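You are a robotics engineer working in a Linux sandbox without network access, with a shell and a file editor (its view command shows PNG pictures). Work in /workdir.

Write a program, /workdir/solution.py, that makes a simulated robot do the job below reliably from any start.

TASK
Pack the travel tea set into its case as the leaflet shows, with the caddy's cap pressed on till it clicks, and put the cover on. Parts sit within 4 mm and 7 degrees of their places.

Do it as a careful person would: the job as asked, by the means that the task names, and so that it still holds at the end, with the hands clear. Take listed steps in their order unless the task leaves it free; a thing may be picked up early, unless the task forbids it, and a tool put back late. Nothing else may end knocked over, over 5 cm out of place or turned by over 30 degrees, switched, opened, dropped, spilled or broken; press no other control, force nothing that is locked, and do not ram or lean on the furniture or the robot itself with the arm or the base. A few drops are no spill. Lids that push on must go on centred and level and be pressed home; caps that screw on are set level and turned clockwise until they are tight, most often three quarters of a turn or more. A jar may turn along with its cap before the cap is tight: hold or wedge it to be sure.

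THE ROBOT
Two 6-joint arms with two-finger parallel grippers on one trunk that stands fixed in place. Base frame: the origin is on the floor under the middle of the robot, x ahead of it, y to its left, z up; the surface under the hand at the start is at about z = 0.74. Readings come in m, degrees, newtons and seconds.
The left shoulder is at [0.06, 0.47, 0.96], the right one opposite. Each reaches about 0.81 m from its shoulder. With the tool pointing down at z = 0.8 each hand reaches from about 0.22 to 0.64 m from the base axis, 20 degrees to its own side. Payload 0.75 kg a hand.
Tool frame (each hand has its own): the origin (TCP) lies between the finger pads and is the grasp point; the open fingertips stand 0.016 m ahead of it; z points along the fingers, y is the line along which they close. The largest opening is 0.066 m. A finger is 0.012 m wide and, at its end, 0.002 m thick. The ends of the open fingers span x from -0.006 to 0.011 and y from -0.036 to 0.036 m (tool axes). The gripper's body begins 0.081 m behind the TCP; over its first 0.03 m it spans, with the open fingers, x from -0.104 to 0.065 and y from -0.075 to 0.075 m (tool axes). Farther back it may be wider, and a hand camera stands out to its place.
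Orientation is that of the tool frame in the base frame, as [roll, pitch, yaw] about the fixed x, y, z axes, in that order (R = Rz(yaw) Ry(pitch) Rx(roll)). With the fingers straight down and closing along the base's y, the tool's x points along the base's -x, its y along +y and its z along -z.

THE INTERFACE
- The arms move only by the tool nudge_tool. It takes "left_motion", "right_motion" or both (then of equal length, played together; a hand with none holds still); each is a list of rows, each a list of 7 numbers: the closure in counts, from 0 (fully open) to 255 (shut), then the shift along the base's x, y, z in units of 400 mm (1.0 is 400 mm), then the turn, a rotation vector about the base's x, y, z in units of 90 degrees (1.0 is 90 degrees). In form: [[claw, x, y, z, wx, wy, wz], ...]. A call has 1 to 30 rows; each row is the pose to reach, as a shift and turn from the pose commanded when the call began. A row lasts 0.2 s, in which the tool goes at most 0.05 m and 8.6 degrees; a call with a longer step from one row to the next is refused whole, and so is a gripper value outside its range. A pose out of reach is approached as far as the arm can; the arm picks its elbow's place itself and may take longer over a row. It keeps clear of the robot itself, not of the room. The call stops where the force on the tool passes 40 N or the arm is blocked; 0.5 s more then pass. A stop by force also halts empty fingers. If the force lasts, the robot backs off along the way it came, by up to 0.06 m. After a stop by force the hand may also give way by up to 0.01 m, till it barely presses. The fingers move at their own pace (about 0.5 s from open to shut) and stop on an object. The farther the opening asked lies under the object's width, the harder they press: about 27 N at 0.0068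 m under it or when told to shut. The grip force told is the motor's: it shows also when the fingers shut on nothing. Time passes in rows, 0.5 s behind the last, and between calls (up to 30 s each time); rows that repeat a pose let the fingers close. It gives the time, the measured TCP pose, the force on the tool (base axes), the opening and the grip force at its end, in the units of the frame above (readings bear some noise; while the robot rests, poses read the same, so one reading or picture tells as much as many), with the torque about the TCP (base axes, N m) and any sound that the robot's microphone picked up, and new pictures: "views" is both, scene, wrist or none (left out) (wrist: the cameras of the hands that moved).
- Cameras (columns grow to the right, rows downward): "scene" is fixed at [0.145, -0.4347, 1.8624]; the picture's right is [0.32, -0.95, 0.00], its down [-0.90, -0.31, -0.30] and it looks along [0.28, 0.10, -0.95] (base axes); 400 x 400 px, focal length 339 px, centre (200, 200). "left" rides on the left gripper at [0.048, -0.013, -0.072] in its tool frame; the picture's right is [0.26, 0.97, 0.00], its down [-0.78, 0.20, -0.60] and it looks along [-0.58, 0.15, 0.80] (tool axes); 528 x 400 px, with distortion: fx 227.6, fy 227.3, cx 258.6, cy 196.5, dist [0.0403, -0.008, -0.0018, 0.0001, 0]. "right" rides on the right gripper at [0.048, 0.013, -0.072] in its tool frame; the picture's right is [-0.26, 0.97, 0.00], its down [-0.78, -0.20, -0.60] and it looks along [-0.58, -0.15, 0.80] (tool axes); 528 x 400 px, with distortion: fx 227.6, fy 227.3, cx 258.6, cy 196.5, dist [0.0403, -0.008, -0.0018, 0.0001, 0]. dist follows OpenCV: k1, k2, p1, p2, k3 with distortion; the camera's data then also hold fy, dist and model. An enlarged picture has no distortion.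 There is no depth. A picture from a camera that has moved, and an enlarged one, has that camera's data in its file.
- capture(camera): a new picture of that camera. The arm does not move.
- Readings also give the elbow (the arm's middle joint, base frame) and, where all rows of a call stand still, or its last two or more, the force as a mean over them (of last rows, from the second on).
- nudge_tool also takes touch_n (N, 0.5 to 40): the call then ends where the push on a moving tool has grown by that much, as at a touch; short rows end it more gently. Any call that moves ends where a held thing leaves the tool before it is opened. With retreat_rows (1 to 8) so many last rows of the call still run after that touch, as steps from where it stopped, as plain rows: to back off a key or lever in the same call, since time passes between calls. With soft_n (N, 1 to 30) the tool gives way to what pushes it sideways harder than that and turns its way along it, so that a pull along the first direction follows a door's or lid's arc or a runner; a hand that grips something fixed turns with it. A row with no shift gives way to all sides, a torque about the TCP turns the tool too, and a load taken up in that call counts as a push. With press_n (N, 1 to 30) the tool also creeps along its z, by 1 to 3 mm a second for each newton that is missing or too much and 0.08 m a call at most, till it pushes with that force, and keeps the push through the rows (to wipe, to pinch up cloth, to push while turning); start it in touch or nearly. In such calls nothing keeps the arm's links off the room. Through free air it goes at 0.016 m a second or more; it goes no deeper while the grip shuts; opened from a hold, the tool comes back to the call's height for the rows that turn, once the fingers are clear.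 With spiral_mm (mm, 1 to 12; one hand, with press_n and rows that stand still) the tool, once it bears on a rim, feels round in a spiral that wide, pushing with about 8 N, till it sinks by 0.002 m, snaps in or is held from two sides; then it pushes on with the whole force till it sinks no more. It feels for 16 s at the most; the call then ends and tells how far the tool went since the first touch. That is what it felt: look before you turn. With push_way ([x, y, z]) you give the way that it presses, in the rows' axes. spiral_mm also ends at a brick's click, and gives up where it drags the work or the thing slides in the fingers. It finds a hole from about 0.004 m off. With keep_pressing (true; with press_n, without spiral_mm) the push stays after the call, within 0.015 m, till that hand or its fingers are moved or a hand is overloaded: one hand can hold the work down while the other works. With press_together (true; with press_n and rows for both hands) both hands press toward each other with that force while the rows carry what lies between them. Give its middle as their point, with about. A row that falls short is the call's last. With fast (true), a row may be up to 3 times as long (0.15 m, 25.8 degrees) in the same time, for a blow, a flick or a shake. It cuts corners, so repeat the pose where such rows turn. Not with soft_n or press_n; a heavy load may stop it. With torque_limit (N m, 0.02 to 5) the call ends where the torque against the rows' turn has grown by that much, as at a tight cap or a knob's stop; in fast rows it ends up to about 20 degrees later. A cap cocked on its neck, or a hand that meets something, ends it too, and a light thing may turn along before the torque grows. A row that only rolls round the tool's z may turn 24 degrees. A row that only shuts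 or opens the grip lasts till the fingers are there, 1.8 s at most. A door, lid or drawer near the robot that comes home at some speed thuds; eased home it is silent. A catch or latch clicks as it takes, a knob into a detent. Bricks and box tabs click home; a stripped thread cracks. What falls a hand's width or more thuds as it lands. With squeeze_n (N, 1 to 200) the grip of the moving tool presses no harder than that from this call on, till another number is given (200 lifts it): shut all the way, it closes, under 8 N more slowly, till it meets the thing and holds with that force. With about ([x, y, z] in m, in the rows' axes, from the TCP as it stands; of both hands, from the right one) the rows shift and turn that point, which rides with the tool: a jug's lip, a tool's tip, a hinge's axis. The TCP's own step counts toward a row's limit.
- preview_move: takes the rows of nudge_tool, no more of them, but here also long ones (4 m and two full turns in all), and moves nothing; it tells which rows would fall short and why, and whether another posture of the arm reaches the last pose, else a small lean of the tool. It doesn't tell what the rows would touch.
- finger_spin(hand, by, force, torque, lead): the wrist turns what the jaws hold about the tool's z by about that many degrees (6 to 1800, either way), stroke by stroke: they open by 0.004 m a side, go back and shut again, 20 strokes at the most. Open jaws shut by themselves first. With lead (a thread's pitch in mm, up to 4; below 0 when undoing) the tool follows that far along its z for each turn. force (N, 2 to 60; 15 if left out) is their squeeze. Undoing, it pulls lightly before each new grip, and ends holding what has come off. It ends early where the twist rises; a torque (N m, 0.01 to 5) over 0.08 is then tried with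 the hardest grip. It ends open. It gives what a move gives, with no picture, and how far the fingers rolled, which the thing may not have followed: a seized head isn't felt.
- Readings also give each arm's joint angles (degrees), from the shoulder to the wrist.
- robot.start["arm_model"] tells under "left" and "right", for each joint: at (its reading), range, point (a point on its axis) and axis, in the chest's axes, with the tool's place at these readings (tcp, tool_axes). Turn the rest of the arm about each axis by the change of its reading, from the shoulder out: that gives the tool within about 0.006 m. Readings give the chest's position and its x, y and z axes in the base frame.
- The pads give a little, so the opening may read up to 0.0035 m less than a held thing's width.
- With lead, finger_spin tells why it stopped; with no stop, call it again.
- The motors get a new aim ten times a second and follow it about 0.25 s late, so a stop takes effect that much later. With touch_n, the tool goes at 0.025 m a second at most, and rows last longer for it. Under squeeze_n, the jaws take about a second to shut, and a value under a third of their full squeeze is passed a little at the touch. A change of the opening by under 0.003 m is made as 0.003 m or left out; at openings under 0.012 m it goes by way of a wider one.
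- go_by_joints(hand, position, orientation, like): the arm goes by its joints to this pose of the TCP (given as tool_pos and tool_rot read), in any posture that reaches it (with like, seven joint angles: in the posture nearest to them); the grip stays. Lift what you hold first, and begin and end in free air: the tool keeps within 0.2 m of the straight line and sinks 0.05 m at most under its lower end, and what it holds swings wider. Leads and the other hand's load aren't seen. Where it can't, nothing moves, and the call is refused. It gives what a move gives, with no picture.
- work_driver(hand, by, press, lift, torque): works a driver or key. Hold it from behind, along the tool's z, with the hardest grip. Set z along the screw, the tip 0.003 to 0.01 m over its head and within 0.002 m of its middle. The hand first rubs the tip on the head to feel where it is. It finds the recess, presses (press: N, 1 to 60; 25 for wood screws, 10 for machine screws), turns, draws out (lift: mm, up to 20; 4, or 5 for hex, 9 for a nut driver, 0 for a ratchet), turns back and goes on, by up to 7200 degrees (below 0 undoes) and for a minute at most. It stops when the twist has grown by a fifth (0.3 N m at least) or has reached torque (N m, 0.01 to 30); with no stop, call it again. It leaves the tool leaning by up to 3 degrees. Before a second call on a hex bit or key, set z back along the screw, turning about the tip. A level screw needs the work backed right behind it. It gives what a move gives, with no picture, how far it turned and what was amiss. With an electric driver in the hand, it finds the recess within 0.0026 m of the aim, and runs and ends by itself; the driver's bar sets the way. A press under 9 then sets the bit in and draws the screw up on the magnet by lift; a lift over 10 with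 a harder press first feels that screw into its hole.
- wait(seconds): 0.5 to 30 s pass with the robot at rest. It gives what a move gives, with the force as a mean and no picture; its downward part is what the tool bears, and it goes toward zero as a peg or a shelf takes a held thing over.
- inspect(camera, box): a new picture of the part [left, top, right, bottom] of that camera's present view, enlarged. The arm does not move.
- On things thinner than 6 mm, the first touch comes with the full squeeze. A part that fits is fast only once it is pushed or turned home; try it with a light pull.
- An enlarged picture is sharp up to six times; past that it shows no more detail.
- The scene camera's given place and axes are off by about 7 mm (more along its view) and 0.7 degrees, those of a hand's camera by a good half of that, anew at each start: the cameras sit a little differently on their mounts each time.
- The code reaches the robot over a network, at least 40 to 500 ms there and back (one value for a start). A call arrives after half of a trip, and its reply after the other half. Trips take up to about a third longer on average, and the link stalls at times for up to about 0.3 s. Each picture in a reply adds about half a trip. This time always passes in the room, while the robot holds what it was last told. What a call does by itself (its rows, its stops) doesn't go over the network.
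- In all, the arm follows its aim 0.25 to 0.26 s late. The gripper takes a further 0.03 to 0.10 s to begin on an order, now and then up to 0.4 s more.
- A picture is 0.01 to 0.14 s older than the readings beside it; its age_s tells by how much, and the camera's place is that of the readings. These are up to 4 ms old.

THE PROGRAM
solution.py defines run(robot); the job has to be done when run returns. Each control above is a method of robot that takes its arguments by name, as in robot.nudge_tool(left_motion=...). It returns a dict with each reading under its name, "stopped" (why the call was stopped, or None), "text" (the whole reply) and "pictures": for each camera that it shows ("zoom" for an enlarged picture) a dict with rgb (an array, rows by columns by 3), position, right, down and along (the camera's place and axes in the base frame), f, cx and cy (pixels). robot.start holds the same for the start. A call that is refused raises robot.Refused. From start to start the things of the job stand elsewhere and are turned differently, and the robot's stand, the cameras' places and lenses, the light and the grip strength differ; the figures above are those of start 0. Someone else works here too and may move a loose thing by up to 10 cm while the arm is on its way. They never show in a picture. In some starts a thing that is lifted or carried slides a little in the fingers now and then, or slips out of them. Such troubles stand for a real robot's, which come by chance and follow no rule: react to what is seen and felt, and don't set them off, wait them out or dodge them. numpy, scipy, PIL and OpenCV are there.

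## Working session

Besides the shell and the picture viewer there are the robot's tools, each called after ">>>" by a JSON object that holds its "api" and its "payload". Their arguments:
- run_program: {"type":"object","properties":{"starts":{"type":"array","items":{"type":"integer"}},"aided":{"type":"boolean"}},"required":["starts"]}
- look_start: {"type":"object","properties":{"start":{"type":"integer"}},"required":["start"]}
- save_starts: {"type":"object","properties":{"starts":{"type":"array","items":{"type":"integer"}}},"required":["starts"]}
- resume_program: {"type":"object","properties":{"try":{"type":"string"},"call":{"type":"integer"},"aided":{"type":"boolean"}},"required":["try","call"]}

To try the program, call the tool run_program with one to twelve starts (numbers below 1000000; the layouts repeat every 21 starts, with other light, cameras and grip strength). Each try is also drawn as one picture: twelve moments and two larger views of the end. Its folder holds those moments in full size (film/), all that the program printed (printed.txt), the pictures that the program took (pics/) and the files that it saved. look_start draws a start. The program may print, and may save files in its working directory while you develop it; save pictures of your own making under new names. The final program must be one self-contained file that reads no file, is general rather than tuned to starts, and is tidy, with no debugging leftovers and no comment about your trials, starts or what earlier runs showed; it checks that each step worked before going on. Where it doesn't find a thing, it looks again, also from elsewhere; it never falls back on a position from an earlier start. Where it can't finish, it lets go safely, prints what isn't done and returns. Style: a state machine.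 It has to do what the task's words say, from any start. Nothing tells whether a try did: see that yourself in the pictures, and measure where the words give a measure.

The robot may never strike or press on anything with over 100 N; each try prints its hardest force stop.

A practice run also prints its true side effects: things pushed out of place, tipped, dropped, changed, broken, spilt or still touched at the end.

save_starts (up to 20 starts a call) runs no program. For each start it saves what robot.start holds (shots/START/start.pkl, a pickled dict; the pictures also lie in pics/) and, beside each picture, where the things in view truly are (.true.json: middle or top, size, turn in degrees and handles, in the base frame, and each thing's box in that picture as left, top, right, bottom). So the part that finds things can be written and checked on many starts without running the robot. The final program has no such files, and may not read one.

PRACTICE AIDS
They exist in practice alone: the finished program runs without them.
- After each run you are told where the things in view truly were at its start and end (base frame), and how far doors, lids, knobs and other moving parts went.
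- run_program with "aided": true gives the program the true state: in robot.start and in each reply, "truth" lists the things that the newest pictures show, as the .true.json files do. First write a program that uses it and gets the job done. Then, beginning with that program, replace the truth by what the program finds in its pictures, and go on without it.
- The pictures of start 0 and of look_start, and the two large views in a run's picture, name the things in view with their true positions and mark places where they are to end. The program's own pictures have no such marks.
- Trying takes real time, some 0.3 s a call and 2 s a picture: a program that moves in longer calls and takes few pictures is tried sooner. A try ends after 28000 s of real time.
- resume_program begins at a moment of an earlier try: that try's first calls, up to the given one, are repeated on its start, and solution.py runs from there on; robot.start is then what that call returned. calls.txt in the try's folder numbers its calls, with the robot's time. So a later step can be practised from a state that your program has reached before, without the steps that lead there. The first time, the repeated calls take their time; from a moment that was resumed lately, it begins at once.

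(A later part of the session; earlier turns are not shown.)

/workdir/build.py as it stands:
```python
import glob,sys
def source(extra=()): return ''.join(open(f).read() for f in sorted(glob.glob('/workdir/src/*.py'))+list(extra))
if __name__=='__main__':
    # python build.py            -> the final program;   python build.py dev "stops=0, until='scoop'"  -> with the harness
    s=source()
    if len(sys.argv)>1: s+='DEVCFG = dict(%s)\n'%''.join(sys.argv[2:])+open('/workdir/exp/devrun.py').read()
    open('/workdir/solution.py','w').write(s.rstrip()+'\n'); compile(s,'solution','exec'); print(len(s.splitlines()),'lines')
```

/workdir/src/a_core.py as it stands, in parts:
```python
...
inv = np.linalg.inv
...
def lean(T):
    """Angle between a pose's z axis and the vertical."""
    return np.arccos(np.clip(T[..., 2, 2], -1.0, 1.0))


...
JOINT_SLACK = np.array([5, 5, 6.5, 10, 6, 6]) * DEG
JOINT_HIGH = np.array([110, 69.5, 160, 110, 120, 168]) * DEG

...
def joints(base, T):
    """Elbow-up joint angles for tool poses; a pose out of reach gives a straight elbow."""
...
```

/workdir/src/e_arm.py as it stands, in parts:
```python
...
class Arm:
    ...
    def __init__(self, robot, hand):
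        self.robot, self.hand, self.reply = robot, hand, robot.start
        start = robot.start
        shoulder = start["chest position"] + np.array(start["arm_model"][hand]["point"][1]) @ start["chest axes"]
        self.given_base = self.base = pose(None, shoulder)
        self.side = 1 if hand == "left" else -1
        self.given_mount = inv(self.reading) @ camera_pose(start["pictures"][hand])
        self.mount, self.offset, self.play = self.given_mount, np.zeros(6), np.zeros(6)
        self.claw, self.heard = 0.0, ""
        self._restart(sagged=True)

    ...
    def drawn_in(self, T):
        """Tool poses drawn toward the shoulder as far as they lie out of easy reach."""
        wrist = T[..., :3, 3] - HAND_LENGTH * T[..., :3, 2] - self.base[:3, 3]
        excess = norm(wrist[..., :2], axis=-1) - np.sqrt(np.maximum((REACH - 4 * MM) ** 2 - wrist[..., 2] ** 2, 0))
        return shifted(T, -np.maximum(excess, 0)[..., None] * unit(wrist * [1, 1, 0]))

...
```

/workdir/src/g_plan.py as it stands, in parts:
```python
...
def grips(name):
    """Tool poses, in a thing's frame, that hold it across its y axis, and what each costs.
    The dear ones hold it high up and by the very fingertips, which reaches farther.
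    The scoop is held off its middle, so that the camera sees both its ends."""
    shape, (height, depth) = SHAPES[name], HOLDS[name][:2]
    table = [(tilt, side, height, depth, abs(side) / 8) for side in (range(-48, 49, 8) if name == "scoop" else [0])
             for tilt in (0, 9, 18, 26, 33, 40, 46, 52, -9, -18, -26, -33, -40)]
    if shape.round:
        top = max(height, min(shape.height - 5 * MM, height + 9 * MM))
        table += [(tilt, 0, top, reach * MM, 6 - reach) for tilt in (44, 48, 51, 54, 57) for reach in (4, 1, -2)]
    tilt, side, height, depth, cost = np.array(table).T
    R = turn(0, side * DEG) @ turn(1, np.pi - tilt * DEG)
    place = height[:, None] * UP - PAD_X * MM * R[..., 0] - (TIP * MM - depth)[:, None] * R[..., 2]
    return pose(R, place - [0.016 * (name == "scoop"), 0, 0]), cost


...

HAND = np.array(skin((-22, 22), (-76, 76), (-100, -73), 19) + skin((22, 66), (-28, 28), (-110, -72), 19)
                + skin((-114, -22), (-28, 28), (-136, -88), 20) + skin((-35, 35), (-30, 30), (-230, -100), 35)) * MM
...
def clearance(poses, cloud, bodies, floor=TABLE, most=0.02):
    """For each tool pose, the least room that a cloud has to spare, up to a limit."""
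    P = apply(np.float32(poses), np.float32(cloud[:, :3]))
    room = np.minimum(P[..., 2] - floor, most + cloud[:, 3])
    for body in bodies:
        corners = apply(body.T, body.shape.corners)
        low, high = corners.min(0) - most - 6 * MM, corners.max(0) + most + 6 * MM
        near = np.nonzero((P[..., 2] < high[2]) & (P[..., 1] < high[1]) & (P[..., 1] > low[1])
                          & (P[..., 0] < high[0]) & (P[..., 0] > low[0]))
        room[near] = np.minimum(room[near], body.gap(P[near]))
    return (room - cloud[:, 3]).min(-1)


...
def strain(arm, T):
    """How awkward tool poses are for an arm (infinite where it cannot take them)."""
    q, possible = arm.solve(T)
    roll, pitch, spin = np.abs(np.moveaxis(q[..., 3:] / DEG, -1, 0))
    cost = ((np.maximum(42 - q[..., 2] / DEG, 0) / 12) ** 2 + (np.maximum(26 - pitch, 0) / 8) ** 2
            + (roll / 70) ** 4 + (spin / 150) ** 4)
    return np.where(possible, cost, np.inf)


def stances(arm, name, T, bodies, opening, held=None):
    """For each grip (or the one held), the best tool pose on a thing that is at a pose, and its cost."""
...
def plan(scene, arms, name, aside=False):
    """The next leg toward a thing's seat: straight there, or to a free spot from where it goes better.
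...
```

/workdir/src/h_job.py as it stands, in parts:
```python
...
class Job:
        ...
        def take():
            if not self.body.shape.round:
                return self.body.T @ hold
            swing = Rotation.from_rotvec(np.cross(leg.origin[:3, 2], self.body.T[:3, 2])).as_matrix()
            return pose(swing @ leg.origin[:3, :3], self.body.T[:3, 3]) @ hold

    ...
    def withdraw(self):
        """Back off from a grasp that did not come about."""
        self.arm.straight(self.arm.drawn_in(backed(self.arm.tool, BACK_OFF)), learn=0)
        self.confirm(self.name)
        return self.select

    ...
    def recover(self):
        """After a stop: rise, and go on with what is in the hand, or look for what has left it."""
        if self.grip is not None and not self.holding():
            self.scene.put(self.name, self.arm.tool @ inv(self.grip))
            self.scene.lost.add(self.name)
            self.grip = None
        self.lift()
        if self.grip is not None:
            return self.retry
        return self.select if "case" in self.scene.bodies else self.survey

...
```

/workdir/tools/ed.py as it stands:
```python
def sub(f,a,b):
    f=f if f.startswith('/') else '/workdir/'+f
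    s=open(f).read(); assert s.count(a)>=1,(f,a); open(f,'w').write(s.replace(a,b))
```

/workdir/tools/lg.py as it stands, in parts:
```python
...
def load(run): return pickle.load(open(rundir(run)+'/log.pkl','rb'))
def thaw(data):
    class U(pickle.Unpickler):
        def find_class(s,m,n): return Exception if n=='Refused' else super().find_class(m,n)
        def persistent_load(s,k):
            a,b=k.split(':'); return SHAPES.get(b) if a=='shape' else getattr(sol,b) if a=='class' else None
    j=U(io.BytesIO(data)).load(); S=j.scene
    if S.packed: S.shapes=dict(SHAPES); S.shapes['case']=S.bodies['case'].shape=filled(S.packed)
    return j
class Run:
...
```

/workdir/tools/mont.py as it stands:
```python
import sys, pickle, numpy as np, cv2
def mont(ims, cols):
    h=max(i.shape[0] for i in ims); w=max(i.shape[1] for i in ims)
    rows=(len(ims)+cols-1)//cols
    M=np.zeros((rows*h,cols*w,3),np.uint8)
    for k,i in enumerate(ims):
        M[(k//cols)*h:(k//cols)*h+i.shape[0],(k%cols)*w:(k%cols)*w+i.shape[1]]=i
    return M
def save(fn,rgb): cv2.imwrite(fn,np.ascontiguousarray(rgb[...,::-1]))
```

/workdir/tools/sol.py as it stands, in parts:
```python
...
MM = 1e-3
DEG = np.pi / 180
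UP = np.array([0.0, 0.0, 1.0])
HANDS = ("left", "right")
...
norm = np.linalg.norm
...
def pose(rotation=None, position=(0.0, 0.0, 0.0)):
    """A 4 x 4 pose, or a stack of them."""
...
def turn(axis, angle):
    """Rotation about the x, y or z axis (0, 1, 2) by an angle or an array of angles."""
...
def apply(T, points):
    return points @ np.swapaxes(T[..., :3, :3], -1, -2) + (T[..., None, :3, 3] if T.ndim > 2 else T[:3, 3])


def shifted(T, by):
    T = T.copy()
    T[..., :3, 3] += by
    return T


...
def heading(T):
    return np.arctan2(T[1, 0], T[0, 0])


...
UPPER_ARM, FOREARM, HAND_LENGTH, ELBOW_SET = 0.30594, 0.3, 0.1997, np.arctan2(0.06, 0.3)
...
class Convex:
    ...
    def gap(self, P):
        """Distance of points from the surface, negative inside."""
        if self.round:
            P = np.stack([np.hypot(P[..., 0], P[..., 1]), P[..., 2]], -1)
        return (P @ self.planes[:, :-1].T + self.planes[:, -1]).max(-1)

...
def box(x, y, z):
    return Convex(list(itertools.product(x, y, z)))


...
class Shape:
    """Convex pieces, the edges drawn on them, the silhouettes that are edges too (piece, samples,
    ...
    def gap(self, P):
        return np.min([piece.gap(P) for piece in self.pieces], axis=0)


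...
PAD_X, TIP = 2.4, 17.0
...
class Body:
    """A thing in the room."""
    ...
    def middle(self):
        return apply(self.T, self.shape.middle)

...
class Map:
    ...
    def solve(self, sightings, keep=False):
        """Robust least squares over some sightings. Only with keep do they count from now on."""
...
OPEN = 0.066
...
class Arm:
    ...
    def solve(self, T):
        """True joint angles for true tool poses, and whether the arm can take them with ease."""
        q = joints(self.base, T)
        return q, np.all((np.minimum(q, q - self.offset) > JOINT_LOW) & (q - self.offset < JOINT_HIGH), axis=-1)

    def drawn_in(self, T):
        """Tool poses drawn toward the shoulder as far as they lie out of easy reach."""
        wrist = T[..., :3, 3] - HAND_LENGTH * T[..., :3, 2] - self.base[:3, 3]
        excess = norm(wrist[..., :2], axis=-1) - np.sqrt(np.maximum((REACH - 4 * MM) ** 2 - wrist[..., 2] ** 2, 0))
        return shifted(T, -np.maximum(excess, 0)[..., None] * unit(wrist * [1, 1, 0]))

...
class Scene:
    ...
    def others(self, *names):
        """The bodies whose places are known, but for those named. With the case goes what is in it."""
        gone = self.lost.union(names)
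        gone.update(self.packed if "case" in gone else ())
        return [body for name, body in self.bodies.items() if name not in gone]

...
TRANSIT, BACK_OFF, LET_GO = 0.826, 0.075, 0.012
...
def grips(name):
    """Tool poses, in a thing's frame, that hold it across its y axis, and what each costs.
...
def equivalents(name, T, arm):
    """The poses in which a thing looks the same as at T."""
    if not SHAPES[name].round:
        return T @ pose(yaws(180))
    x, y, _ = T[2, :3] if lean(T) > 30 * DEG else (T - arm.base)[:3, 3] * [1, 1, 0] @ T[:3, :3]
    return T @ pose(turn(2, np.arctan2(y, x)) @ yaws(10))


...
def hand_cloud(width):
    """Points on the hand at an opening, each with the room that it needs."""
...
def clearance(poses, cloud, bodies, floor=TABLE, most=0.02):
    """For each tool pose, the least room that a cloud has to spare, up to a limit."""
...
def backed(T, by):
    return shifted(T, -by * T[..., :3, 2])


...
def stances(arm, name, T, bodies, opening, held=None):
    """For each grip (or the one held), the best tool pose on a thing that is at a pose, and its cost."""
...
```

>>> {"api": "run_program", "payload": {"starts": [5,12]}}

```text
start 5: the program ran to its end; ended at 5 s after 38 calls; force stops 0; side effects: none; picture: runs/022_start5/film.png
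truly, at the start (base frame, m): fitted tea case middle [0.465, -0.171, 0.753], turned 0.0 degrees; clay brewing pot middle [0.669, 0.265, 0.763], turned -90.0 degrees; sharing pitcher middle [0.666, 0.175, 0.77], turned -61.0 degrees; sealed travel caddy middle [0.58, 0.078, 0.779], turned -90.0 degrees; tasting cup middle [0.42, 0.078, 0.765], turned -90.0 degrees; tasting cup middle [0.42, 0.262, 0.765], turned -90.0 degrees; tasting cup middle [0.275, 0.101, 0.76], turned 110.0 degrees; tasting cup middle [0.463, 0.167, 0.765], turned 8.0 degrees; steel infuser middle [0.5, 0.078, 0.766], turned -90.0 degrees; clay pot lid middle [0.5, 0.262, 0.761], turned -90.0 degrees; bamboo tea scoop middle [0.36, 0.175, 0.755], turned 146.0 degrees; bamboo case cover middle [0.437, -0.543, 0.8], turned -52.0 degrees; travel caddy cap middle [0.569, 0.141, 0.756], turned -93.0 degrees; tea ware board middle [0.46, 0.17, 0.744], turned -90.0 degrees; checked towel middle [0.394, 0.5, 0.762], its own corners [[0.302, 0.599, 0.771], [0.302, 0.393, 0.774], [0.489, 0.406, 0.746], [0.5, 0.617, 0.746]], 36% lying open; bamboo washing basket middle [0.5, 0.5, 0.777], turned -90.0 degrees
truly, at the end (base frame, m): fitted tea case middle [0.465, -0.171, 0.753], turned 0.0 degrees; clay brewing pot middle [0.669, 0.265, 0.763], turned -90.0 degrees; sharing pitcher middle [0.666, 0.175, 0.77], turned -61.0 degrees; sealed travel caddy middle [0.58, 0.078, 0.779], turned -90.0 degrees; tasting cup middle [0.42, 0.078, 0.765], turned -90.0 degrees; tasting cup middle [0.42, 0.262, 0.765], turned -90.0 degrees; tasting cup middle [0.275, 0.101, 0.76], turned 110.0 degrees; tasting cup middle [0.463, 0.167, 0.765], turned 8.0 degrees; steel infuser middle [0.5, 0.078, 0.766], turned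 -90.0 degrees; clay pot lid middle [0.5, 0.262, 0.761], turned -90.0 degrees; bamboo tea scoop middle [0.36, 0.175, 0.755], turned 146.0 degrees; bamboo case cover middle [0.437, -0.543, 0.8], turned -52.0 degrees; travel caddy cap middle [0.569, 0.141, 0.756], turned -93.0 degrees; tea ware board middle [0.46, 0.17, 0.744], turned -90.0 degrees; checked towel middle [0.394, 0.5, 0.762], its own corners [[0.302, 0.599, 0.771], [0.302, 0.393, 0.774], [0.489, 0.406, 0.746], [0.5, 0.617, 0.746]], 36% lying open; bamboo washing basket middle [0.5, 0.5, 0.777], turned -90.0 degrees

start 12: the program ran to its end; ended at 14 s after 38 calls; force stops 0; side effects: none; picture: runs/022_start12/film.png
truly, at the start (base frame, m): fitted tea case middle [0.502, -0.188, 0.753], turned -80.0 degrees; clay brewing pot middle [0.677, 0.17, 0.763], turned -9.0 degrees; sharing pitcher middle [0.567, 0.306, 0.778], turned 4.0 degrees; sealed travel caddy middle [0.67, 0.294, 0.771], turned 111.0 degrees; tasting cup middle [0.388, 0.087, 0.765], turned 179.0 degrees; tasting cup middle [0.482, 0.251, 0.765], turned -7.0 degrees; tasting cup middle [0.274, 0.043, 0.76], turned 64.0 degrees; tasting cup middle [0.393, 0.17, 0.765], turned 177.0 degrees; steel infuser middle [0.501, 0.079, 0.766], turned -89.0 degrees; clay pot lid middle [0.573, 0.229, 0.761], turned 91.0 degrees; bamboo tea scoop middle [0.341, 0.177, 0.755], turned -86.0 degrees; bamboo case cover middle [0.435, -0.522, 0.8], turned -151.0 degrees; travel caddy cap middle [0.519, 0.152, 0.756], turned -126.0 degrees; tea ware board middle [0.46, 0.17, 0.744], turned -89.0 degrees
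truly, at the end (base frame, m): fitted tea case middle [0.502, -0.188, 0.753], turned -80.0 degrees; clay brewing pot middle [0.677, 0.17, 0.763], turned -9.0 degrees; sharing pitcher middle [0.567, 0.306, 0.778], turned 4.0 degrees; sealed travel caddy middle [0.67, 0.294, 0.771], turned 111.0 degrees; tasting cup middle [0.388, 0.087, 0.765], turned 179.0 degrees; tasting cup middle [0.482, 0.251, 0.765], turned -7.0 degrees; tasting cup middle [0.274, 0.043, 0.76], turned 64.0 degrees; tasting cup middle [0.393, 0.17, 0.765], turned 177.0 degrees; steel infuser middle [0.501, 0.079, 0.766], turned -89.0 degrees; clay pot lid middle [0.573, 0.229, 0.761], turned 91.0 degrees; bamboo tea scoop middle [0.341, 0.177, 0.755], turned -86.0 degrees; bamboo case cover middle [0.435, -0.522, 0.8], turned -151.0 degrees; travel caddy cap middle [0.519, 0.152, 0.756], turned -126.0 degrees; tea ware board middle [0.46, 0.17, 0.744], turned -89.0 degrees
```

```bash
cd /workdir && python build.py >/dev/null; sed -e 's/hand would fall short://' -e "s/the arm would meet the robot's body/BODY/" -e 's/; no clear.*//' runs/022_start5/probe.txt; echo; diff <(sed -e 's/; no clear.*//' runs/022_start5/probe.txt) <(sed -e 's/; no clear.*//' runs/022_start12/probe.txt) | grep '^>' | sed -e 's/hand would fall short://' -e "s/the arm would meet the robot's body/BODY/" | head -20
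```

```text
left front y=0.10 z=0.76 tip30 left  row 1, 2, 3 (row 1: joint 5, 6 at its end (1 is at the shoulder); short by 0.044 m and 49.0 degrees
left front y=0.10 z=0.80 tip30 left  row 1, 2, 3 (row 1: joint 5, 6 at its end (1 is at the shoulder); short by 0.044 m and 49.0 degrees
left front y=0.10 z=0.76 down0 left  row 3 (row 3: BODY; short by 0.084 m and 0.0 degrees
left front y=0.10 z=0.80 down0 left  row 3 (row 3: BODY; short by 0.074 m and 0.0 degrees
left front y=0.30 z=0.76 tip30 left  row 1, 2, 3 (row 1: joint 6 at its end (1 is at the shoulder); short by 0.014 m and 31.0 degrees
left front y=0.30 z=0.80 tip30 left  row 1, 2, 3 (row 1: joint 6 at its end (1 is at the shoulder); short by 0.014 m and 31.0 degrees
left front y=0.30 z=0.76 down0 left  row 3 (row 3: BODY; short by 0.084 m and 0.0 degrees
left front y=0.30 z=0.80 down0 left  row 3 (row 3: BODY; short by 0.073 m and 0.0 degrees
left front y=0.45 z=0.76 tip30 left  row 1, 2, 3 (row 1: joint 6 at its end (1 is at the shoulder); short by 0.01 m and 10.0 degrees
left front y=0.45 z=0.80 tip30 left  row 1, 2, 3 (row 1: joint 6 at its end (1 is at the shoulder); short by 0.01 m and 10.0 degrees
left front y=0.45 z=0.76 down0 left  row 3 (row 3: BODY; short by 0.112 m and 0.0 degrees
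left front y=0.45 z=0.80 down0 left  row 3 (row 3: BODY; short by 0.104 m and 0.0 degrees
left down x=0.215 every row is in reach
left down x=0.225 every row is in reach
left down x=0.235 every row is in reach
left down x=0.245 every row is in reach
left side y=0.550 left  row 2 (row 2: BODY; short by 0.055 m and 0.0 degrees
left side y=0.600 left  row 2 (row 2: BODY; short by 0.022 m and 0.0 degrees
left side y=0.650 left  row 2 (row 2: BODY; short by 0.021 m and 0.0 degrees
right front y=-0.10 z=0.76 tip30 right  row 3 (row 3: BODY; short by 0.065 m and 0.0 degrees
right front y=-0.10 z=0.80 tip30 right  row 3 (row 3: BODY; short by 0.069 m and 0.0 degrees
right front y=-0.10 z=0.76 down0 right  row 3 (row 3: BODY; short by 0.084 m and 0.0 degrees
right front y=-0.10 z=0.80 down0 right  row 3 (row 3: BODY; short by 0.073 m and 0.0 degrees
right front y=-0.30 z=0.76 tip30 right  row 3 (row 3: BODY; short by 0.065 m and 0.0 degrees
right front y=-0.30 z=0.80 tip30 right  row 3 (row 3: BODY; short by 0.069 m and 0.0 degrees
right front y=-0.30 z=0.76 down0 right  row 3 (row 3: BODY; short by 0.084 m and 0.0 degrees
right front y=-0.30 z=0.80 down0 right  row 3 (row 3: BODY; short by 0.074 m and 0.0 degrees
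right front y=-0.45 z=0.76 tip30 right  row 1, 2, 3 (row 1: joint 6 at its end (1 is at the shoulder); short by 0.003 m and 2.0 degrees
right front y=-0.45 z=0.80 tip30 right  row 1, 2, 3 (row 1: joint 6 at its end (1 is at the shoulder); short by 0.003 m and 2.0 degrees
right front y=-0.45 z=0.76 down0 right  row 3 (row 3: BODY; short by 0.113 m and 0.0 degrees
right front y=-0.45 z=0.80 down0 right  row 3 (row 3: BODY; short by 0.101 m and 0.0 degrees
right down x=0.215 every row is in reach
right down x=0.225 every row is in reach
right down x=0.235 every row is in reach
right down x=0.245 every row is in reach
right side y=0.550 right  row 2 (row 2: BODY; short by 0.051 m and 0.0 degrees
right side y=0.600 right  row 2 (row 2: BODY; short by 0.02 m and 0.0 degrees
right side y=0.650 right  row 2 (row 2: BODY; short by 0.023 m and 0.0 degrees
> left front y=0.10 z=0.76 tip30 left  row 1, 2, 3 (row 1: joint 5, 6 at its end (1 is at the shoulder); short by 0.032 m and 54.0 degrees
> left front y=0.10 z=0.80 tip30 left  row 1, 2, 3 (row 1: joint 5, 6 at its end (1 is at the shoulder); short by 0.032 m and 54.0 degrees
> left front y=0.10 z=0.76 down0 left  row 3 (row 3: BODY; short by 0.086 m and 0.0 degrees
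> left front y=0.10 z=0.80 down0 left  row 3 (row 3: BODY; short by 0.075 m and 0.0 degrees
> left front y=0.30 z=0.76 tip30 left  row 1, 2, 3 (row 1: joint 6 at its end (1 is at the shoulder); short by 0.026 m and 35.0 degrees
> left front y=0.30 z=0.80 tip30 left  row 1, 2, 3 (row 1: joint 6 at its end (1 is at the shoulder); short by 0.026 m and 35.0 degrees
> left front y=0.30 z=0.76 down0 left  row 3 (row 3: BODY; short by 0.086 m and 0.0 degrees
> left front y=0.30 z=0.80 down0 left  row 3 (row 3: BODY; short by 0.075 m and 0.0 degrees
> left front y=0.45 z=0.76 tip30 left  row 1, 2, 3 (row 1: joint 6 at its end (1 is at the shoulder); short by 0.014 m and 10.0 degrees
> left front y=0.45 z=0.80 tip30 left  row 1, 2, 3 (row 1: joint 6 at its end (1 is at the shoulder); short by 0.014 m and 10.0 degrees
> left front y=0.45 z=0.76 down0 left  row 3 (row 3: BODY; short by 0.114 m and 0.0 degrees
> left front y=0.45 z=0.80 down0 left  row 3 (row 3: BODY; short by 0.105 m and 0.0 degrees
> left side y=0.550 left  row 2 (row 2: BODY; short by 0.058 m and 0.0 degrees
> left side y=0.600 left  row 2 (row 2: BODY; short by 0.027 m and 0.0 degrees
> left side y=0.650 left  row 2 (row 2: BODY; short by 0.027 m and 0.0 degrees
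> right front y=-0.10 z=0.76 tip30 right  row 3 (row 3: BODY; short by 0.066 m and 0.0 degrees
> right front y=-0.10 z=0.80 tip30 right  row 3 (row 3: BODY; short by 0.071 m and 0.0 degrees
> right front y=-0.10 z=0.76 down0 right  row 3 (row 3: BODY; short by 0.087 m and 0.0 degrees
> right front y=-0.10 z=0.80 down0 right  row 3 (row 3: BODY; short by 0.075 m and 0.0 degrees
> right front y=-0.30 z=0.76 tip30 right  row 3 (row 3: BODY; short by 0.066 m and 0.0 degrees
```

```bash
cd /workdir && grep -n "== pot" -A12 runs/020_start42/trace.txt | head -70; cat tools/dev.py tools/ed.py
```

```text
156:== pot left cost 17.8 tilt 48/48 [0.34, 0.0, 0.748] t=535 cpu=67 wall=506
157-   look 300: 1 seen | pot 0.96 [ 4.4 -2.8  0.1] tilt 0/0 
158-   look 302: 1 seen | pot 0.95 [ 4.8 -3.   0.1] tilt 0/0 
159-312 withdraw pot w=65.9 f=[12.1 -8.8 -4.1]
160-   look 314: 0 seen LOST {'pot'} | pot UNSEEN [-125.2   12.     0.1] tilt 0/0 
161-314 search pot w=65.9 f=[13.8 -9.3 -5.3]
162-   look 316: 0 seen LOST {'pot'}  
163-316 make_room pot w=65.9 f=[-2.4  0.8 -3.4]
164-316 search pot w=65.9 f=[-2.4  0.8 -3.4]
165-   look 322: 0 seen LOST {'pot'}  
166-322 make_room pot w=64.7 f=[-17.  -12.    2.5]
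167-322 make_room pot w=64.7 f=[-17.  -12.    2.5]
168-322 search pot w=64.7 f=[-17.  -12.    2.5]
import sys,pickle,glob,time; sys.path[:0]=['/workdir','/workdir/tools']
import build
open('/workdir/tools/sol.py','w').write(build.source())
from sol import *
import sol
from mont import mont,save
np.set_printoptions(suppress=True,linewidth=170,precision=2)
def loadlog(run): return pickle.load(open(sorted(glob.glob(f'/workdir/runs/{run}*/log.pkl'))[0],'rb'))
def dots(v,pts,im=None,col=(255,0,255),S=2):
    if im is None: im=cv2.resize(v.rgb,None,fx=S,fy=S,interpolation=cv2.INTER_CUBIC)
    for u in pts: cv2.circle(im,tuple(int(x) for x in np.round((u+.5)*S-.5)),1,col,-1)
    return im
def logs(): return sorted(glob.glob('/workdir/runs/010*')+glob.glob('/workdir/runs/015*'))
def survey(d):
    log=pickle.load(open(d+'/log.pkl','rb'))
    class R: start=log[0]['out']
    arms={h:Arm(R,h) for h in HANDS}; shots=[]; tr={}
    for e in log:
        for t in e['out'].get('truth') or []:
            tr.setdefault((t['name'],tuple(np.round(t['centre'],2))),t)
        if e['name']=='nudge_tool':
            for a in arms.values(): a.reply=e['out']
        if e['name']=='capture' and e['args']['camera'] in HANDS:
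            h=e['args']['camera']; shots.append(Shot(arms[h],e["out"]["pictures"][h])); shots[-1].rgb=e["out"]["pictures"][h]["rgb"]
    return arms,shots,list(tr.values())
def draw(s,bodies,S=1.5,im=None,col=(255,0,255)):
    if im is None: im=cv2.resize(s.rgb,None,fx=S,fy=S,interpolation=cv2.INTER_CUBIC)
    for b in bodies:
        e=s.edges(b.shape,b.T,[o for o in bodies if o is not b])[0] if len(b.shape.edges) or b.shape.outlines else np.concatenate([s.pixels(apply(inv(s.camera)@b.T,p[0])) for p in b.shape.patches])
        for u in e: cv2.circle(im,tuple(int(x) for x in np.round((u+.5)*S-.5)),int(S>2.5 or len(b.shape.edges)+len(b.shape.outlines)==0),col,-1)
    return im
NAMES={'fitted tea case':'case','clay brewing pot':'pot','sharing pitcher':'pitcher','sealed travel caddy':'caddy','steel infuser':'infuser','clay pot lid':'lid','bamboo tea scoop':'scoop','bamboo case cover':'cover','travel caddy cap':'cap','tea ware board':'board','bamboo washing basket':'basket','travel tea set leaflet':'leaflet'}
def shape_of(n): return PARTS.get(n) or dict(case=CASE,cover=COVER,board=BOARD,basket=BASKET,leaflet=LEAFLET)[n]
def tbodies(tr):
    out={}; cups=['green cup','blue cup','white cup','black cup']
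    for t in tr:
        n=NAMES.get(t['name']) or (cups.pop(0) if t['name']=='tasting cup' and cups else None)
        if not n or n in out: continue
        b=Body(n,shape_of(n),pose(turn(2,(t['yaw']+(90 if n in('basket','leaflet') else 0))*DEG),np.array(t['centre'])-[0,0,t['size'][2]/2])); b.tilt=t['tilt']; b.centre=np.array(t['centre']); b.half=t['size'][2]/2
        if b.tilt==0: b.T[2,3]=t['foot_top_z'][0]
        out[n]=b
    return out
def fit_fingers(M,s):
    f=max((Fit([s],s.fingers,s.camera@inv(m),spread(6,.45)) for m in (s.arm.mount,s.arm.given_mount)),key=lambda f:f.support)
    if f.support>.75: f.information=f.information*.2; M.add(s,None,f); M.solve(2)
    return f.support
def calibrated(d):
    arms,shots,tr=survey(d); B=tbodies(tr); A,P,T=pickle.load(open('/workdir/out/tcal.pkl','rb'))[d]
    for h in HANDS: arms[h].offset,arms[h].mount,arms[h].base=A[h]
    for s,p in zip(shots,P): s.play=p; s.mask_fingers()
    for n,b in B.items(): b.T=T[n]
    return arms,shots,B
def sub(f,a,b):
    f=f if f.startswith('/') else '/workdir/'+f
    s=open(f).read(); assert s.count(a)>=1,(f,a); open(f,'w').write(s.replace(a,b))
```

```bash
cd /workdir/tools && cat > r1.py <<'EOF'
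from lg import *
R=Run('020_start42')
k=[k for k in R.snaps if k[0]=='state' and k[2]=='approach' and 290<k[1]<300][0]; job=thaw(R.snaps[k]); S=job.scene; arm=job.arms[0]
print(job.done, arm.offset/DEG, arm.base[:3,3], S.bodies['pot'].T[:3,3], norm((S.bodies['pot'].T-arm.base)[:2,3]))
print({b.name:b.middle.round(3).tolist() for b in S.others()})
T=equivalents('pot',S.bodies['pot'].T,arm)[0]
for h,dep in ((33,9),(38,9),(41,7),(41,4)):
  for tilt in (40,44,48,51,54,57,60):
    Rr=turn(1,np.pi-tilt*DEG); G=pose(Rr,h*MM*UP-PAD_X*MM*Rr[:,0]-(TIP-dep)*MM*Rr[:,2]); t=T@G
    q,ok=arm.solve(t); b=arm.drawn_in(backed(t,BACK_OFF)); l=arm.drawn_in(shifted(t,0.086*UP))
    print(h,dep,tilt,(q/DEG).round(0),ok,'far %.3f'%norm(t[:3,3]-HAND_LENGTH*t[:3,2]-arm.base[:3,3]),'back',(arm.solve(b)[0][[2,4]]/DEG).round(0),'lift',(arm.solve(l)[0][[2,4]]/DEG).round(0),'room %.1f'%(clearance(t[None],hand_cloud(OPEN),S.others('pot'))[0]/MM))
EOF
python r1.py
```

```text
['scoop', 'white cup', 'black cup', 'green cup', 'blue cup', 'caddy', 'pitcher'] [-0.82  0.43 -0.76  1.06 -3.15 -3.82] [0.05 0.47 0.96] [0.68 0.06 0.74] 0.750130335381199
{'case': [0.481, -0.365, 0.752], 'board': [0.462, -0.032, 0.743], 'cover': [0.47, -0.7, 0.799], 'basket': [0.504, 0.3, 0.809], 'leaflet': [0.775, -0.344, 0.872], 'cap': [0.499, -0.015, 0.755], 'white cup': [0.45, -0.391, 0.767], 'green cup': [0.485, -0.261, 0.767], 'blue cup': [0.468, -0.326, 0.767], 'black cup': [0.431, -0.457, 0.766], 'caddy': [0.503, -0.466, 0.781], 'pot': [0.68, 0.061, 0.763], 'lid': [0.504, 0.06, 0.761], 'infuser': [0.502, -0.125, 0.766], 'scoop': [0.413, -0.346, 0.768], 'pitcher': [0.526, -0.382, 0.779]}
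33 9 40 [-33.  81.  11.   1.  47.  -0.] False far 0.618 back [51. 33.] lift [32. 45.] room 0.1
33 9 44 [-33.  82.  11.   1.  42.  -0.] False far 0.608 back [59. 24.] lift [32. 40.] room -4.7
33 9 48 [-33.  74.  29.   1.  28.  -0.] False far 0.599 back [65. 15.] lift [32. 35.] room -9.7
33 9 51 [-33.  72.  36.   1.  21.  -0.] False far 0.592 back [69.  9.] lift [37. 29.] room -11.7
33 9 54 [-33.  70.  41.   1.  15.  -1.] False far 0.586 back [72.  3.] lift [43. 22.] room -12.4
33 9 57 [-33.  70.  44.   2.   9.  -1.] False far 0.581 back [75.  3.] lift [47. 16.] room -14.4
33 9 60 [-33.  69.  47.   4.   4.  -3.] False far 0.577 back [77.  9.] lift [50. 10.] room -19.1
38 9 40 [-33.  81.  11.   1.  48.  -0.] False far 0.618 back [51. 33.] lift [32. 46.] room 4.8
38 9 44 [-33.  82.  11.   1.  43.  -0.] False far 0.608 back [59. 24.] lift [32. 41.] room -0.4
38 9 48 [-33.  74.  30.   1.  29.  -0.] False far 0.598 back [65. 16.] lift [32. 36.] room -4.7
38 9 51 [-33.  71.  36.   1.  21.  -0.] False far 0.592 back [69.  9.] lift [37. 29.] room -8.6
38 9 54 [-33.  70.  41.   1.  15.  -1.] True far 0.586 back [72.  3.] lift [43. 23.] room -12.6
38 9 57 [-33.  69.  45.   2.   9.  -1.] False far 0.581 back [75.  2.] lift [47. 17.] room -13.3
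38 9 60 [-33.  68.  47.   4.   4.  -3.] False far 0.576 back [78.  8.] lift [50. 11.] room -14.1
41 7 40 [-33.  80.  11.   1.  48.  -0.] False far 0.617 back [51. 34.] lift [32. 46.] room 7.3
41 7 44 [-33.  81.  11.   1.  43.  -0.] False far 0.606 back [59. 24.] lift [32. 41.] room 0.4
41 7 48 [-33.  72.  32.   1.  28.  -0.] False far 0.596 back [65. 16.] lift [32. 36.] room -2.3
41 7 51 [-33.  70.  38.   1.  21.  -1.] False far 0.590 back [69. 10.] lift [38. 29.] room -4.4
41 7 54 [-33.  69.  42.   1.  15.  -1.] True far 0.584 back [73.  4.] lift [44. 23.] room -8.4
41 7 57 [-33.  68.  46.   2.   9.  -1.] False far 0.578 back [76.  2.] lift [48. 17.] room -12.6
41 7 60 [-33.  67.  49.   4.   4.  -4.] False far 0.574 back [78.  8.] lift [51. 11.] room -14.9
41 4 40 [-33.  80.  11.   1.  48.  -0.] False far 0.615 back [52. 33.] lift [32. 46.] room 5.4
41 4 44 [-33.  76.  21.   1.  39.  -0.] False far 0.604 back [60. 24.] lift [32. 41.] room 2.6
41 4 48 [-33.  71.  34.   1.  27.  -0.] False far 0.594 back [66. 16.] lift [33. 36.] room -3.6
41 4 51 [-33.  69.  40.   1.  20.  -1.] True far 0.587 back [70.  9.] lift [40. 29.] room -4.0
41 4 54 [-33.  68.  44.   1.  14.  -1.] True far 0.581 back [74.  3.] lift [45. 22.] room -6.7
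41 4 57 [-33.  67.  48.   2.   8.  -2.] False far 0.576 back [77.  3.] lift [49. 16.] room -11.0
41 4 60 [-33.  67.  50.   5.   3.  -5.] False far 0.571 back [79.  8.] lift [53. 10.] room -15.4
```

```bash
cd /workdir/tools && cat >> r1.py <<'EOF'
print()
for h,dep,tilt in ((33,9,48),(36,5,51),(38,5,54)):
    Rr=turn(1,np.pi-tilt*DEG); G=pose(Rr,h*MM*UP-PAD_X*MM*Rr[:,0]-(TIP-dep)*MM*Rr[:,2]); t=T@G
    c=hand_cloud(OPEN); P=apply(t,c[:,:3])
    for b in S.others('pot'):
        g=b.gap(P)-c[:,3]
        for i in np.argsort(g)[:3]:
            if g[i]<0.002: print(h,tilt,b.name,(c[i,:3]/MM).round(0),P[i].round(3),'%.1f'%(g[i]/MM))
print(S.bodies['basket'].T, heading(S.bodies['basket'].T)/DEG)
EOF
python r1.py | tail -16; python lg.py 020_start42 298 314; python - <<'EOF'
import pickle
st=pickle.load(open('/workdir/shots/0/start.pkl','rb')); print(st['arm_model']['left'])
EOF
```

```text
41 4 57 [-33.  67.  48.   2.   8.  -2.] False far 0.576 back [77.  3.] lift [49. 16.] room -11.0
41 4 60 [-33.  67.  50.   5.   3.  -5.] False far 0.571 back [79.  8.] lift [53. 10.] room -15.4

33 48 basket [ 22.  76. -73.] [0.66 0.16 0.81] -9.7
33 48 basket [ 22.  76. -86.] [0.65 0.17 0.82] -2.4
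33 48 basket [  66.   28. -110.] [0.59 0.15 0.81] -0.9
36 51 basket [ 22.  76. -73.] [0.66 0.17 0.81] -8.1
36 51 basket [ 22.  76. -86.] [0.65 0.17 0.82] -3.5
36 51 basket [  66.   28. -110.] [0.58 0.16 0.8 ] -3.3
38 54 basket [ 22.  76. -73.] [0.65 0.17 0.81] -10.3
38 54 basket [ 22.  76. -86.] [0.65 0.17 0.82] -6.4
38 54 basket [  22.   76. -100.] [0.64 0.18 0.83] -4.4
[[ 1.    0.01  0.    0.5 ]
 [-0.01  1.    0.    0.3 ]
 [ 0.    0.    1.    0.74]
 [ 0.    0.    0.    1.  ]] -0.45810384437812024
298 approach l 18 d [   7. -356. -126.] [ -6. -17. -32.] p [621.3 103.5 838.6] q [ 37.  49.  68. -33.  23.  38.] f [-5.  4.  3.] w64.7  
299 approach l 3 d [8. 3. 6.] [-0. -1.  0.] p [624.7 104.7 839.8] q [ 36.  49.  67. -34.  23.  38.] f [-10.   8.   4.] w64.7  
300 capture approach
301 approach l 6 d [ 32. -14. -29.] [-0.  0. -0.] p [657.6  89.8 810.4] q [ 36.  60.  51. -26.  27.  30.] f [-16.  11.   4.] w64.7  
302 capture approach
303 approach l 4 d [ 7. -4. -8.] [-0.  0. -0.] p [664.8  85.4 802.5] q [ 36.  64.  46. -24.  29.  27.] f [-16.  11.   4.] w64.7  
304 approach l 3 d [-0. -0. 12.] [-0. -1. -0.] p [663.1  87.2 798.1] q [ 35.  63.  47. -23.  28.  27.] f [12. -8. -6.] w64.7  
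305 approach l 3 d [-1. -5. -3.] [-0.  0. -0.] p [664.5  87.6 800.6] q [ 35.  63.  46. -24.  28.  27.] f [-7.  7. -0.] w64.7  
306 approach l 3 d [-2. -0. -3.] [ 0.  0. -0.] p [663.5  86.5 800.3] q [ 35.  63.  46. -23.  28.  26.] f [-9.  7.  0.] w64.7  
307 approach l 5 d [ 16.  -1. -18.] [0. 0. 0.] p [676.   78.6 790.6] q [ 35.  69.  36. -19.  32.  22.] f [-19.  13.   4.] w64.7  
308 approach l 3 d [-1. -2. -1.] [-0.  0.  0.] p [677.7  80.2 789. ] q [ 35.  70.  35. -20.  32.  22.] f [-17.  14.   4.] w64.7  
309 approach l 3 d [ 1. -0. 14.] [-0. -1. -0.] p [676.9  78.9 789. ] q [ 35.  70.  35. -19.  32.  22.] f [10. -8. -5.] w64.7  
310 approach l 3 d [-0.  0. -0.] [-0.  0.  0.] p [676.9  78.9 789.2] q [ 35.  70.  35. -19.  32.  22.] f [ 9. -7. -4.] w64.7  
311 grasp l 2 d [0. 0. 0.] [0. 0. 0.] p [677.3  79.7 789.6] q [ 35.  70.  35. -19.  32.  23.] f [ 15. -11.  -4.] w0.0  
312 grasp l 2 d [0. 0. 0.] [0. 0. 0.] p [677.7  80.7 789.3] q [ 35.  70.  36. -20.  32.  23.] f [12. -9. -4.] w65.9  
313 withdraw l 9 d [-54.  23.  47.] [ 0. -1.  1.] p [626.9 105.  837.9] q [ 36.  50.  67. -32.  23.  37.] f [14. -9. -5.] w65.9  
314 capture withdraw
{'at': [55.89, 35.35, 0.0, 51.55, 0.06, 94.53, 55.53], 'range': [[-175.0, 175.0], [-104.0, 70.0], [0.0, 0.0], [2.0, 178.0], [-175.0, 175.0], [-105.0, 126.0], [-175.0, 175.0]], 'point': [[0.06, 0.47, -0.0481], [0.06, 0.47, 0.0], [0.06, 0.47, 0.0], [0.1846, 0.2861, 0.2103], [0.2965, 0.1207, 0.2211], [0.3525, 0.0381, 0.2265], [0.351, 0.0401, 0.1218]], 'axis': [[0.0, 0.0, -1.0], [0.828, 0.5608, 0.0], [0.0, 0.0, 0.0], [0.828, 0.5608, 0.0], [-0.5599, 0.8268, -0.0542], [0.828, 0.5607, -0.0011], [0.0148, -0.02, 0.9997]], 'slides': [False, False, False, False, False, False, False], 'tcp': [0.3496, 0.042, 0.0268], 'tool_axes': [[-0.9999, 0.0055,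 0.0142], [0.0058, 0.9998, 0.0199], [-0.0141, 0.02, -0.9997]]}
```

```bash
cd /workdir/tools && cat > r2.py <<'EOF'
from lg import *
for run in ('020_start42',):
    R=Run(run)
    for k in R.snaps:
        if k[0]=='state' and k[2]=='grasp':
            job=thaw(R.snaps[k]); a=job.arm
            print(k[1],job.name,a.hand,'q',(a.q/DEG).round(1),'aim-q',((a.aim-a.q)/DEG).round(1), np.array(a.reply[a.hand+'_joint angles'])[[1,3]])
import re
mx=[]
for d in sorted(glob.glob('/workdir/runs/01[6-9]*')+glob.glob('/workdir/runs/020*')):
    try: log,_=pickle.load(open(d+'/log.pkl','rb'))
    except Exception as e: continue
    m=max(e['out'][h+'_joint angles'][1] for e in log for h in HANDS if h+'_joint angles' in e['out'])
    t=[l for e in log for l in e['out'].get('text','').splitlines() if 'out of reach' in l]
    print(os.path.basename(d),m,[x[:140] for x in t[:2]])
EOF
python r2.py
```

```text
46 scoop right q [63.8 53.4 60.3 -3.1 66.6 88.9] aim-q [ 0.2 -0.8 -0.6 -0.2 -0.4  0.2] [53.5 60.2]
74 scoop right q [ 17.5  24.2 114.1   0.7  43.6 -59.5] aim-q [ 0.2 -0.8  0.3  0.3 -0.1 -0.3] [ 24.2 114. ]
100 white cup right q [ 53.7  29.8 103.1  -3.1  47.1   1.7] aim-q [-0.5 -0.7  0.2  0.5 -0.2 -1.1] [ 29.9 102.9]
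127 black cup right q [51.7 57.4 49.4 -3.1 73.2  0.9] aim-q [-0.1 -1.3  0.5  0.1 -0.4 -0.1] [57.5 49.1]
157 green cup right q [45.5 46.9 70.  -3.2 63.  21. ] aim-q [ 0.  -1.2  0.8  0.3 -0.6 -0.2] [47.  69.9]
196 blue cup right q [56.8 61.2 43.4 -2.6 57.1  0.4] aim-q [ 0.  -1.3  0.1 -0.  -0.7  0. ] [61.3 43.2]
224 caddy right q [33.3 59.1 46.  -2.9 57.4  1.1] aim-q [-0.4 -1.4  0.2  0.3 -1.  -0.7] [59.1 45.9]
252 pitcher left q [-39.8  62.6  39.9  20.4  63.9 -49.4] aim-q [ 0.3 -2.   1.   0.2 -1.3 -0.1] [62.6 40. ]
277 pitcher right q [60.1 50.5 60.3 -2.8 69.3  0.9] aim-q [-0.1 -1.   0.3  0.2 -0.3 -0.1] [50.6 60.1]
310 pot left q [-35.1  69.8  35.1  18.9  32.1 -21.9] aim-q [ 0.2 -2.9  0.8  0.2 -0.7 -0.2] [69.9 35.1]
016_start8 72.4 ["left hand out of reach, approached as far as the arm can: row 9 (row 9: the arm would meet the robot's body; short by 0.039 m and 1.0 degree", "left hand out of reach, approached as far as the arm can: row 1 (row 1: the arm would meet the robot's body; short by 0.047 m and 1.0 degree"]
017_start8 66.1 []
018_start2 67.8 []
018_start4 63.0 []
018_start6 65.4 []
018_start7 63.7 []
018_start8 66.5 []
018_start9 64.6 []
019_start0 69.1 []
019_start1 67.1 []
019_start16 55.5 []
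019_start3 68.6 []
020_start10 67.7 []
020_start11 64.8 []
020_start12 63.2 ["right hand out of reach, approached as far as the arm can: row 1 (row 1: the arm would meet the robot's body; short by 0.004 m and 0.0 degre", "right hand out of reach, approached as far as the arm can: row 2 (row 2: the arm would meet the robot's body; short by 0.009 m and 0.0 degre"]
020_start13 66.7 []
020_start19 64.9 []
020_start42 70.1 []
020_start5 62.8 ["right hand out of reach, approached as far as the arm can: row 1 (row 1: the arm would meet the robot's body; short by 0.009 m and 0.0 degre", "right hand out of reach, approached as far as the arm can: row 1 (row 1: the arm would meet the robot's body; short by 0.016 m and 1.0 degre"]
020_start58 69.0 []
```

```bash
cd /workdir/tools && cat > e1.py <<'EOF'
from ed import sub
sub('src/a_core.py','[110, 69.5, 160,','[110, 71.2, 160,')
sub('src/e_arm.py','''        """Tool poses drawn toward the shoulder as far as they lie out of easy reach."""
''','''        """Tool poses eased into reach: set steeper where the wrist would be nearly straight,
        and drawn toward the shoulder where they lie too far out."""
        waist, _, _, roll, pitch, _ = np.moveaxis(joints(self.base, T), -1, 0)
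        steeper = 0.6 * np.maximum(19 * DEG - pitch * np.sign(np.cos(roll) + 0.5), 0)
        T = pose(turn(2, waist) @ turn(1, steeper) @ turn(2, -waist) @ T[..., :3, :3], T[..., :3, 3])
''')
sub('src/e_arm.py','''self.claw, self.heard = 0.0, ""''','''self.claw, self.heard, self.shunned = 0.0, "", []''')
sub('src/g_plan.py','''        top = max(height, min(shape.height - 5 * MM, height + 9 * MM))
        table += [(tilt, 0, top, reach * MM, 6 - reach) for tilt in (44, 48, 51, 54, 57) for reach in (4, 1, -2)]
''','''        top = max(height, min(shape.height - 8 * MM, height + 5 * MM))
        table += [(tilt, 0, top, reach * MM, 12 - 1.5 * reach) for tilt in (43, 46, 49, 52, 55) for reach in (6.5, 4.5, 2.5)]
''')
sub('src/g_plan.py','(-76, 76), (-100, -73), 19)','(-76, 76), (-104, -79), 19)')
sub('src/g_plan.py','''HAND = np.array(''','''STAND = Body("stand", Shape([box((-300, 180), (-620, 620), (0, 828))]), np.eye(4))
HAND = np.array(''')
sub('src/g_plan.py','''    for body in bodies:
        corners''','''    for body in (STAND, *bodies):
        corners''')
sub('src/g_plan.py','''    """How awkward tool poses are for an arm (infinite where it cannot take them)."""
    q, possible = arm.solve(T)
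    roll, pitch, spin = np.abs(np.moveaxis(q[..., 3:] / DEG, -1, 0))
    cost = ((np.maximum(42 - q[..., 2] / DEG, 0) / 12) ** 2 + (np.maximum(26 - pitch, 0) / 8) ** 2
            + (roll / 70) ** 4 + (spin / 150) ** 4)
''','''    """How awkward tool poses are for an arm (infinite where it cannot take them).
    Poses like one that has failed count as awkward too."""
    q, possible = arm.solve(T)
    _, shoulder, elbow, roll, pitch, spin = np.moveaxis(q / DEG, -1, 0)
    cost = ((np.maximum(shoulder - 68, 0) / 3) ** 2 + (np.maximum(42 - elbow, 0) / 12) ** 2
            + (np.maximum(26 - pitch, 0) / 8) ** 2 + (roll / 70) ** 4 + (spin / 150) ** 4)
    for failed in arm.shunned:
        cost += 2 * np.exp(-np.square((T - failed) / [0.5, 0.5, 0.5, 0.04]).sum((-2, -1)))
''')
sub('src/h_job.py','''        """Back off from a grasp that did not come about."""
''','''        """Back off from a grasp that did not come about."""
        self.arm.shunned.append(self.leg.take)
''')
sub('src/h_job.py','''        """After a stop: rise, and go on with what is in the hand, or look for what has left it."""
''','''        """After a stop: rise, and go on with what is in the hand, or look for what has left it."""
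        if self.leg:
            self.leg.arm.shunned.append(self.leg.take if self.grip is None else self.leg.leave)
''')
EOF
python e1.py; cat > r3.py <<'EOF'
from lg import *
def show(S,arms,n):
    for a in arms: a.shunned=getattr(a,'shunned',[])
    t=time.time(); g=plan(S,arms,n)
    if g is None: print(n,'NONE'); return
    tip=apply(inv(g.origin)@g.take,np.array([PAD_X,0,TIP])*MM)/MM
    print(n,g.arm.hand,'cost %.1f tilt %.0f/%.0f'%(g.cost,180-lean(g.take)/DEG,180-lean(g.leave)/DEG),'q',(g.arm.solve(g.take)[0]/DEG).round(0),'tip r %.1f z %.1f'%(norm(tip[:2]),tip[2]),g.take[:3,3].round(3),None if g.goal is None else g.goal[:3,3].round(3),'%.1fs'%(time.time()-t))
    return g
if __name__=='__main__':
  for run,n in (('020_start42','pot'),('019_start0','pot'),('020_start5','white cup'),('020_start12','white cup'),('020_start58','pot'),('020_start10','infuser')):
    R=Run(run)
    for k in R.snaps:
        if k[0]=='state' and k[2]=='approach':
            try: job=thaw(R.snaps[k])
            except Exception as e: print(run,e); break
            if job.name==n: print(run,end=' '); show(job.scene,job.arms,n); break
EOF
python r3.py
```

```text
020_start42 pot left cost 21.1 tilt 49/49 q [-36.  71.  34.  22.  28. -28.] tip r 1.9 z 35.3 [0.67 0.06 0.79] [0.34 0.   0.75] 1.1s
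019_start0 pot left cost 13.9 tilt 49/49 q [-32.  71.  35.   1.  25.  -0.] tip r 4.9 z 32.6 [0.67 0.08 0.79] [0.34 0.   0.75] 0.6s
020_start5 white cup right cost 6.6 tilt 14/52 q [ 74.  61.  46. -13.  65. -86.] tip r 5.5 z 24.7 [0.26 0.1  0.78] None 0.9s
020_start12 white cup right cost 5.6 tilt 12/52 q [  73.   50.   68.  -13.   58. -107.] tip r 5.5 z 24.7 [0.26 0.04 0.78] None 1.1s
020_start58 pot left cost 7.2 tilt 40/40 q [-34.  69.  37.   1.  34.  -0.] tip r 5.8 z 26.1 [0.66 0.07 0.78] [0.35 0.   0.75] 0.5s
020_start10 infuser left cost 7.2 tilt 40/40 q [-34.  68.  38.  -0.  34.  -0.] tip r 2.9 z 30.1 [0.66 0.07 0.79] [0.34 0.   0.75] 0.4s
```

```bash
cd /workdir/tools && cat > r4.py <<'EOF'
from r3 import *
R=Run('020_start42')
k=[k for k in R.snaps if k[0]=='state' and k[2]=='approach' and 290<k[1]<300][0]; job=thaw(R.snaps[k]); S=job.scene; arm=job.arms[0]; arm.shunned=[]
c,t=stances(arm,'pot',S.bodies['pot'].T,S.others('pot'),OPEN)
for ci,ti,g,p in zip(c,t,*grips('pot')):
    if np.isfinite(ci): print('%.1f'%(ci-.5*p),'tilt %.0f'%(180-lean(ti)/DEG),(apply(g,np.array([PAD_X,0,TIP])*MM)/MM).round(1),(arm.solve(ti)[0]/DEG).round(1),'room %.1f'%(clearance(ti[None],hand_cloud(OPEN),S.others('pot'))[0]/MM))
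T=equivalents('pot',S.bodies['pot'].T,arm)[0]
for g in grips('pot')[0][13:]:
    print('tilt %.0f'%(180-lean(g)/DEG),(apply(g,np.array([PAD_X,0,TIP])*MM)/MM).round(1),end=' ')
    for az in (0,5,10,15):
        t=T@pose(turn(2,az*DEG))@g; q,ok=arm.solve(t); print('| %.1f %s %.1f'%((q-arm.offset)[1]/DEG,'ok' if ok else '--',clearance(t[None],hand_cloud(OPEN),S.others('pot'))[0]/MM),end=' ')
    print()
EOF
python r4.py
```

```text
6.5 tilt 49 [ 1.9  0.  35.3] [-36.   71.4  34.2  21.8  27.6 -27.5] room 1.0
tilt 43 [ 4.4  0.  32.1] | 80.9 -- -1.1 | 80.9 -- 6.5 | 80.9 -- 6.5 | 80.9 -- 6.5 
tilt 43 [ 3.1  0.  33.6] | 80.8 -- 0.4 | 80.8 -- 6.6 | 80.8 -- 8.0 | 80.8 -- 8.0 
tilt 43 [ 1.7  0.  35.1] | 78.8 -- 1.9 | 80.7 -- 5.9 | 80.7 -- 8.8 | 80.7 -- 8.8 
tilt 46 [ 4.7  0.  32.4] | 74.4 -- -1.8 | 75.0 -- 2.6 | 77.0 -- 2.5 | 81.7 -- 2.5 
tilt 46 [ 3.2  0.  33.8] | 73.3 -- -2.7 | 73.8 -- 3.9 | 75.4 -- 3.9 | 80.9 -- 3.9 
tilt 46 [ 1.8  0.  35.2] | 72.2 -- -3.6 | 72.7 -- 4.5 | 74.1 -- 5.3 | 77.5 -- 5.2 
tilt 49 [ 4.9  0.  32.6] | 71.3 -- -2.4 | 71.6 -- -1.6 | 72.8 -- -1.6 | 75.1 -- -1.7 
tilt 49 [ 3.4  0.  33.9] | 70.4 ok -3.3 | 70.8 ok -0.3 | 71.9 -- -0.3 | 74.0 -- -0.4 
tilt 49 [ 1.9  0.  35.3] | 69.6 ok -4.2 | 69.9 ok 0.8 | 71.0 ok 1.0 | 72.9 -- 0.9 
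tilt 52 [ 5.1  0.  32.9] | 69.4 ok -6.0 | 69.7 ok -5.9 | 70.7 ok -5.9 | 72.5 -- -5.1 
tilt 52 [ 3.5  0.  34.1] | 68.7 ok -5.6 | 69.0 ok -4.6 | 69.9 ok -4.7 | 71.6 -- -4.7 
tilt 52 [ 2.   0.  35.4] | 68.0 ok -5.2 | 68.3 ok -3.4 | 69.2 ok -3.5 | 70.8 ok -3.5 
tilt 55 [ 5.3  0.  33.2] | 68.3 -- -10.2 | 68.6 ok -10.3 | 69.5 ok -10.1 | 71.0 ok -5.5 
tilt 55 [ 3.7  0.  34.3] | 67.6 -- -9.1 | 67.9 -- -9.1 | 68.8 ok -9.2 | 70.3 ok -6.0 
tilt 55 [ 2.   0.  35.5] | 67.0 -- -7.9 | 67.2 -- -8.0 | 68.1 ok -8.0 | 69.5 ok -6.6 
```

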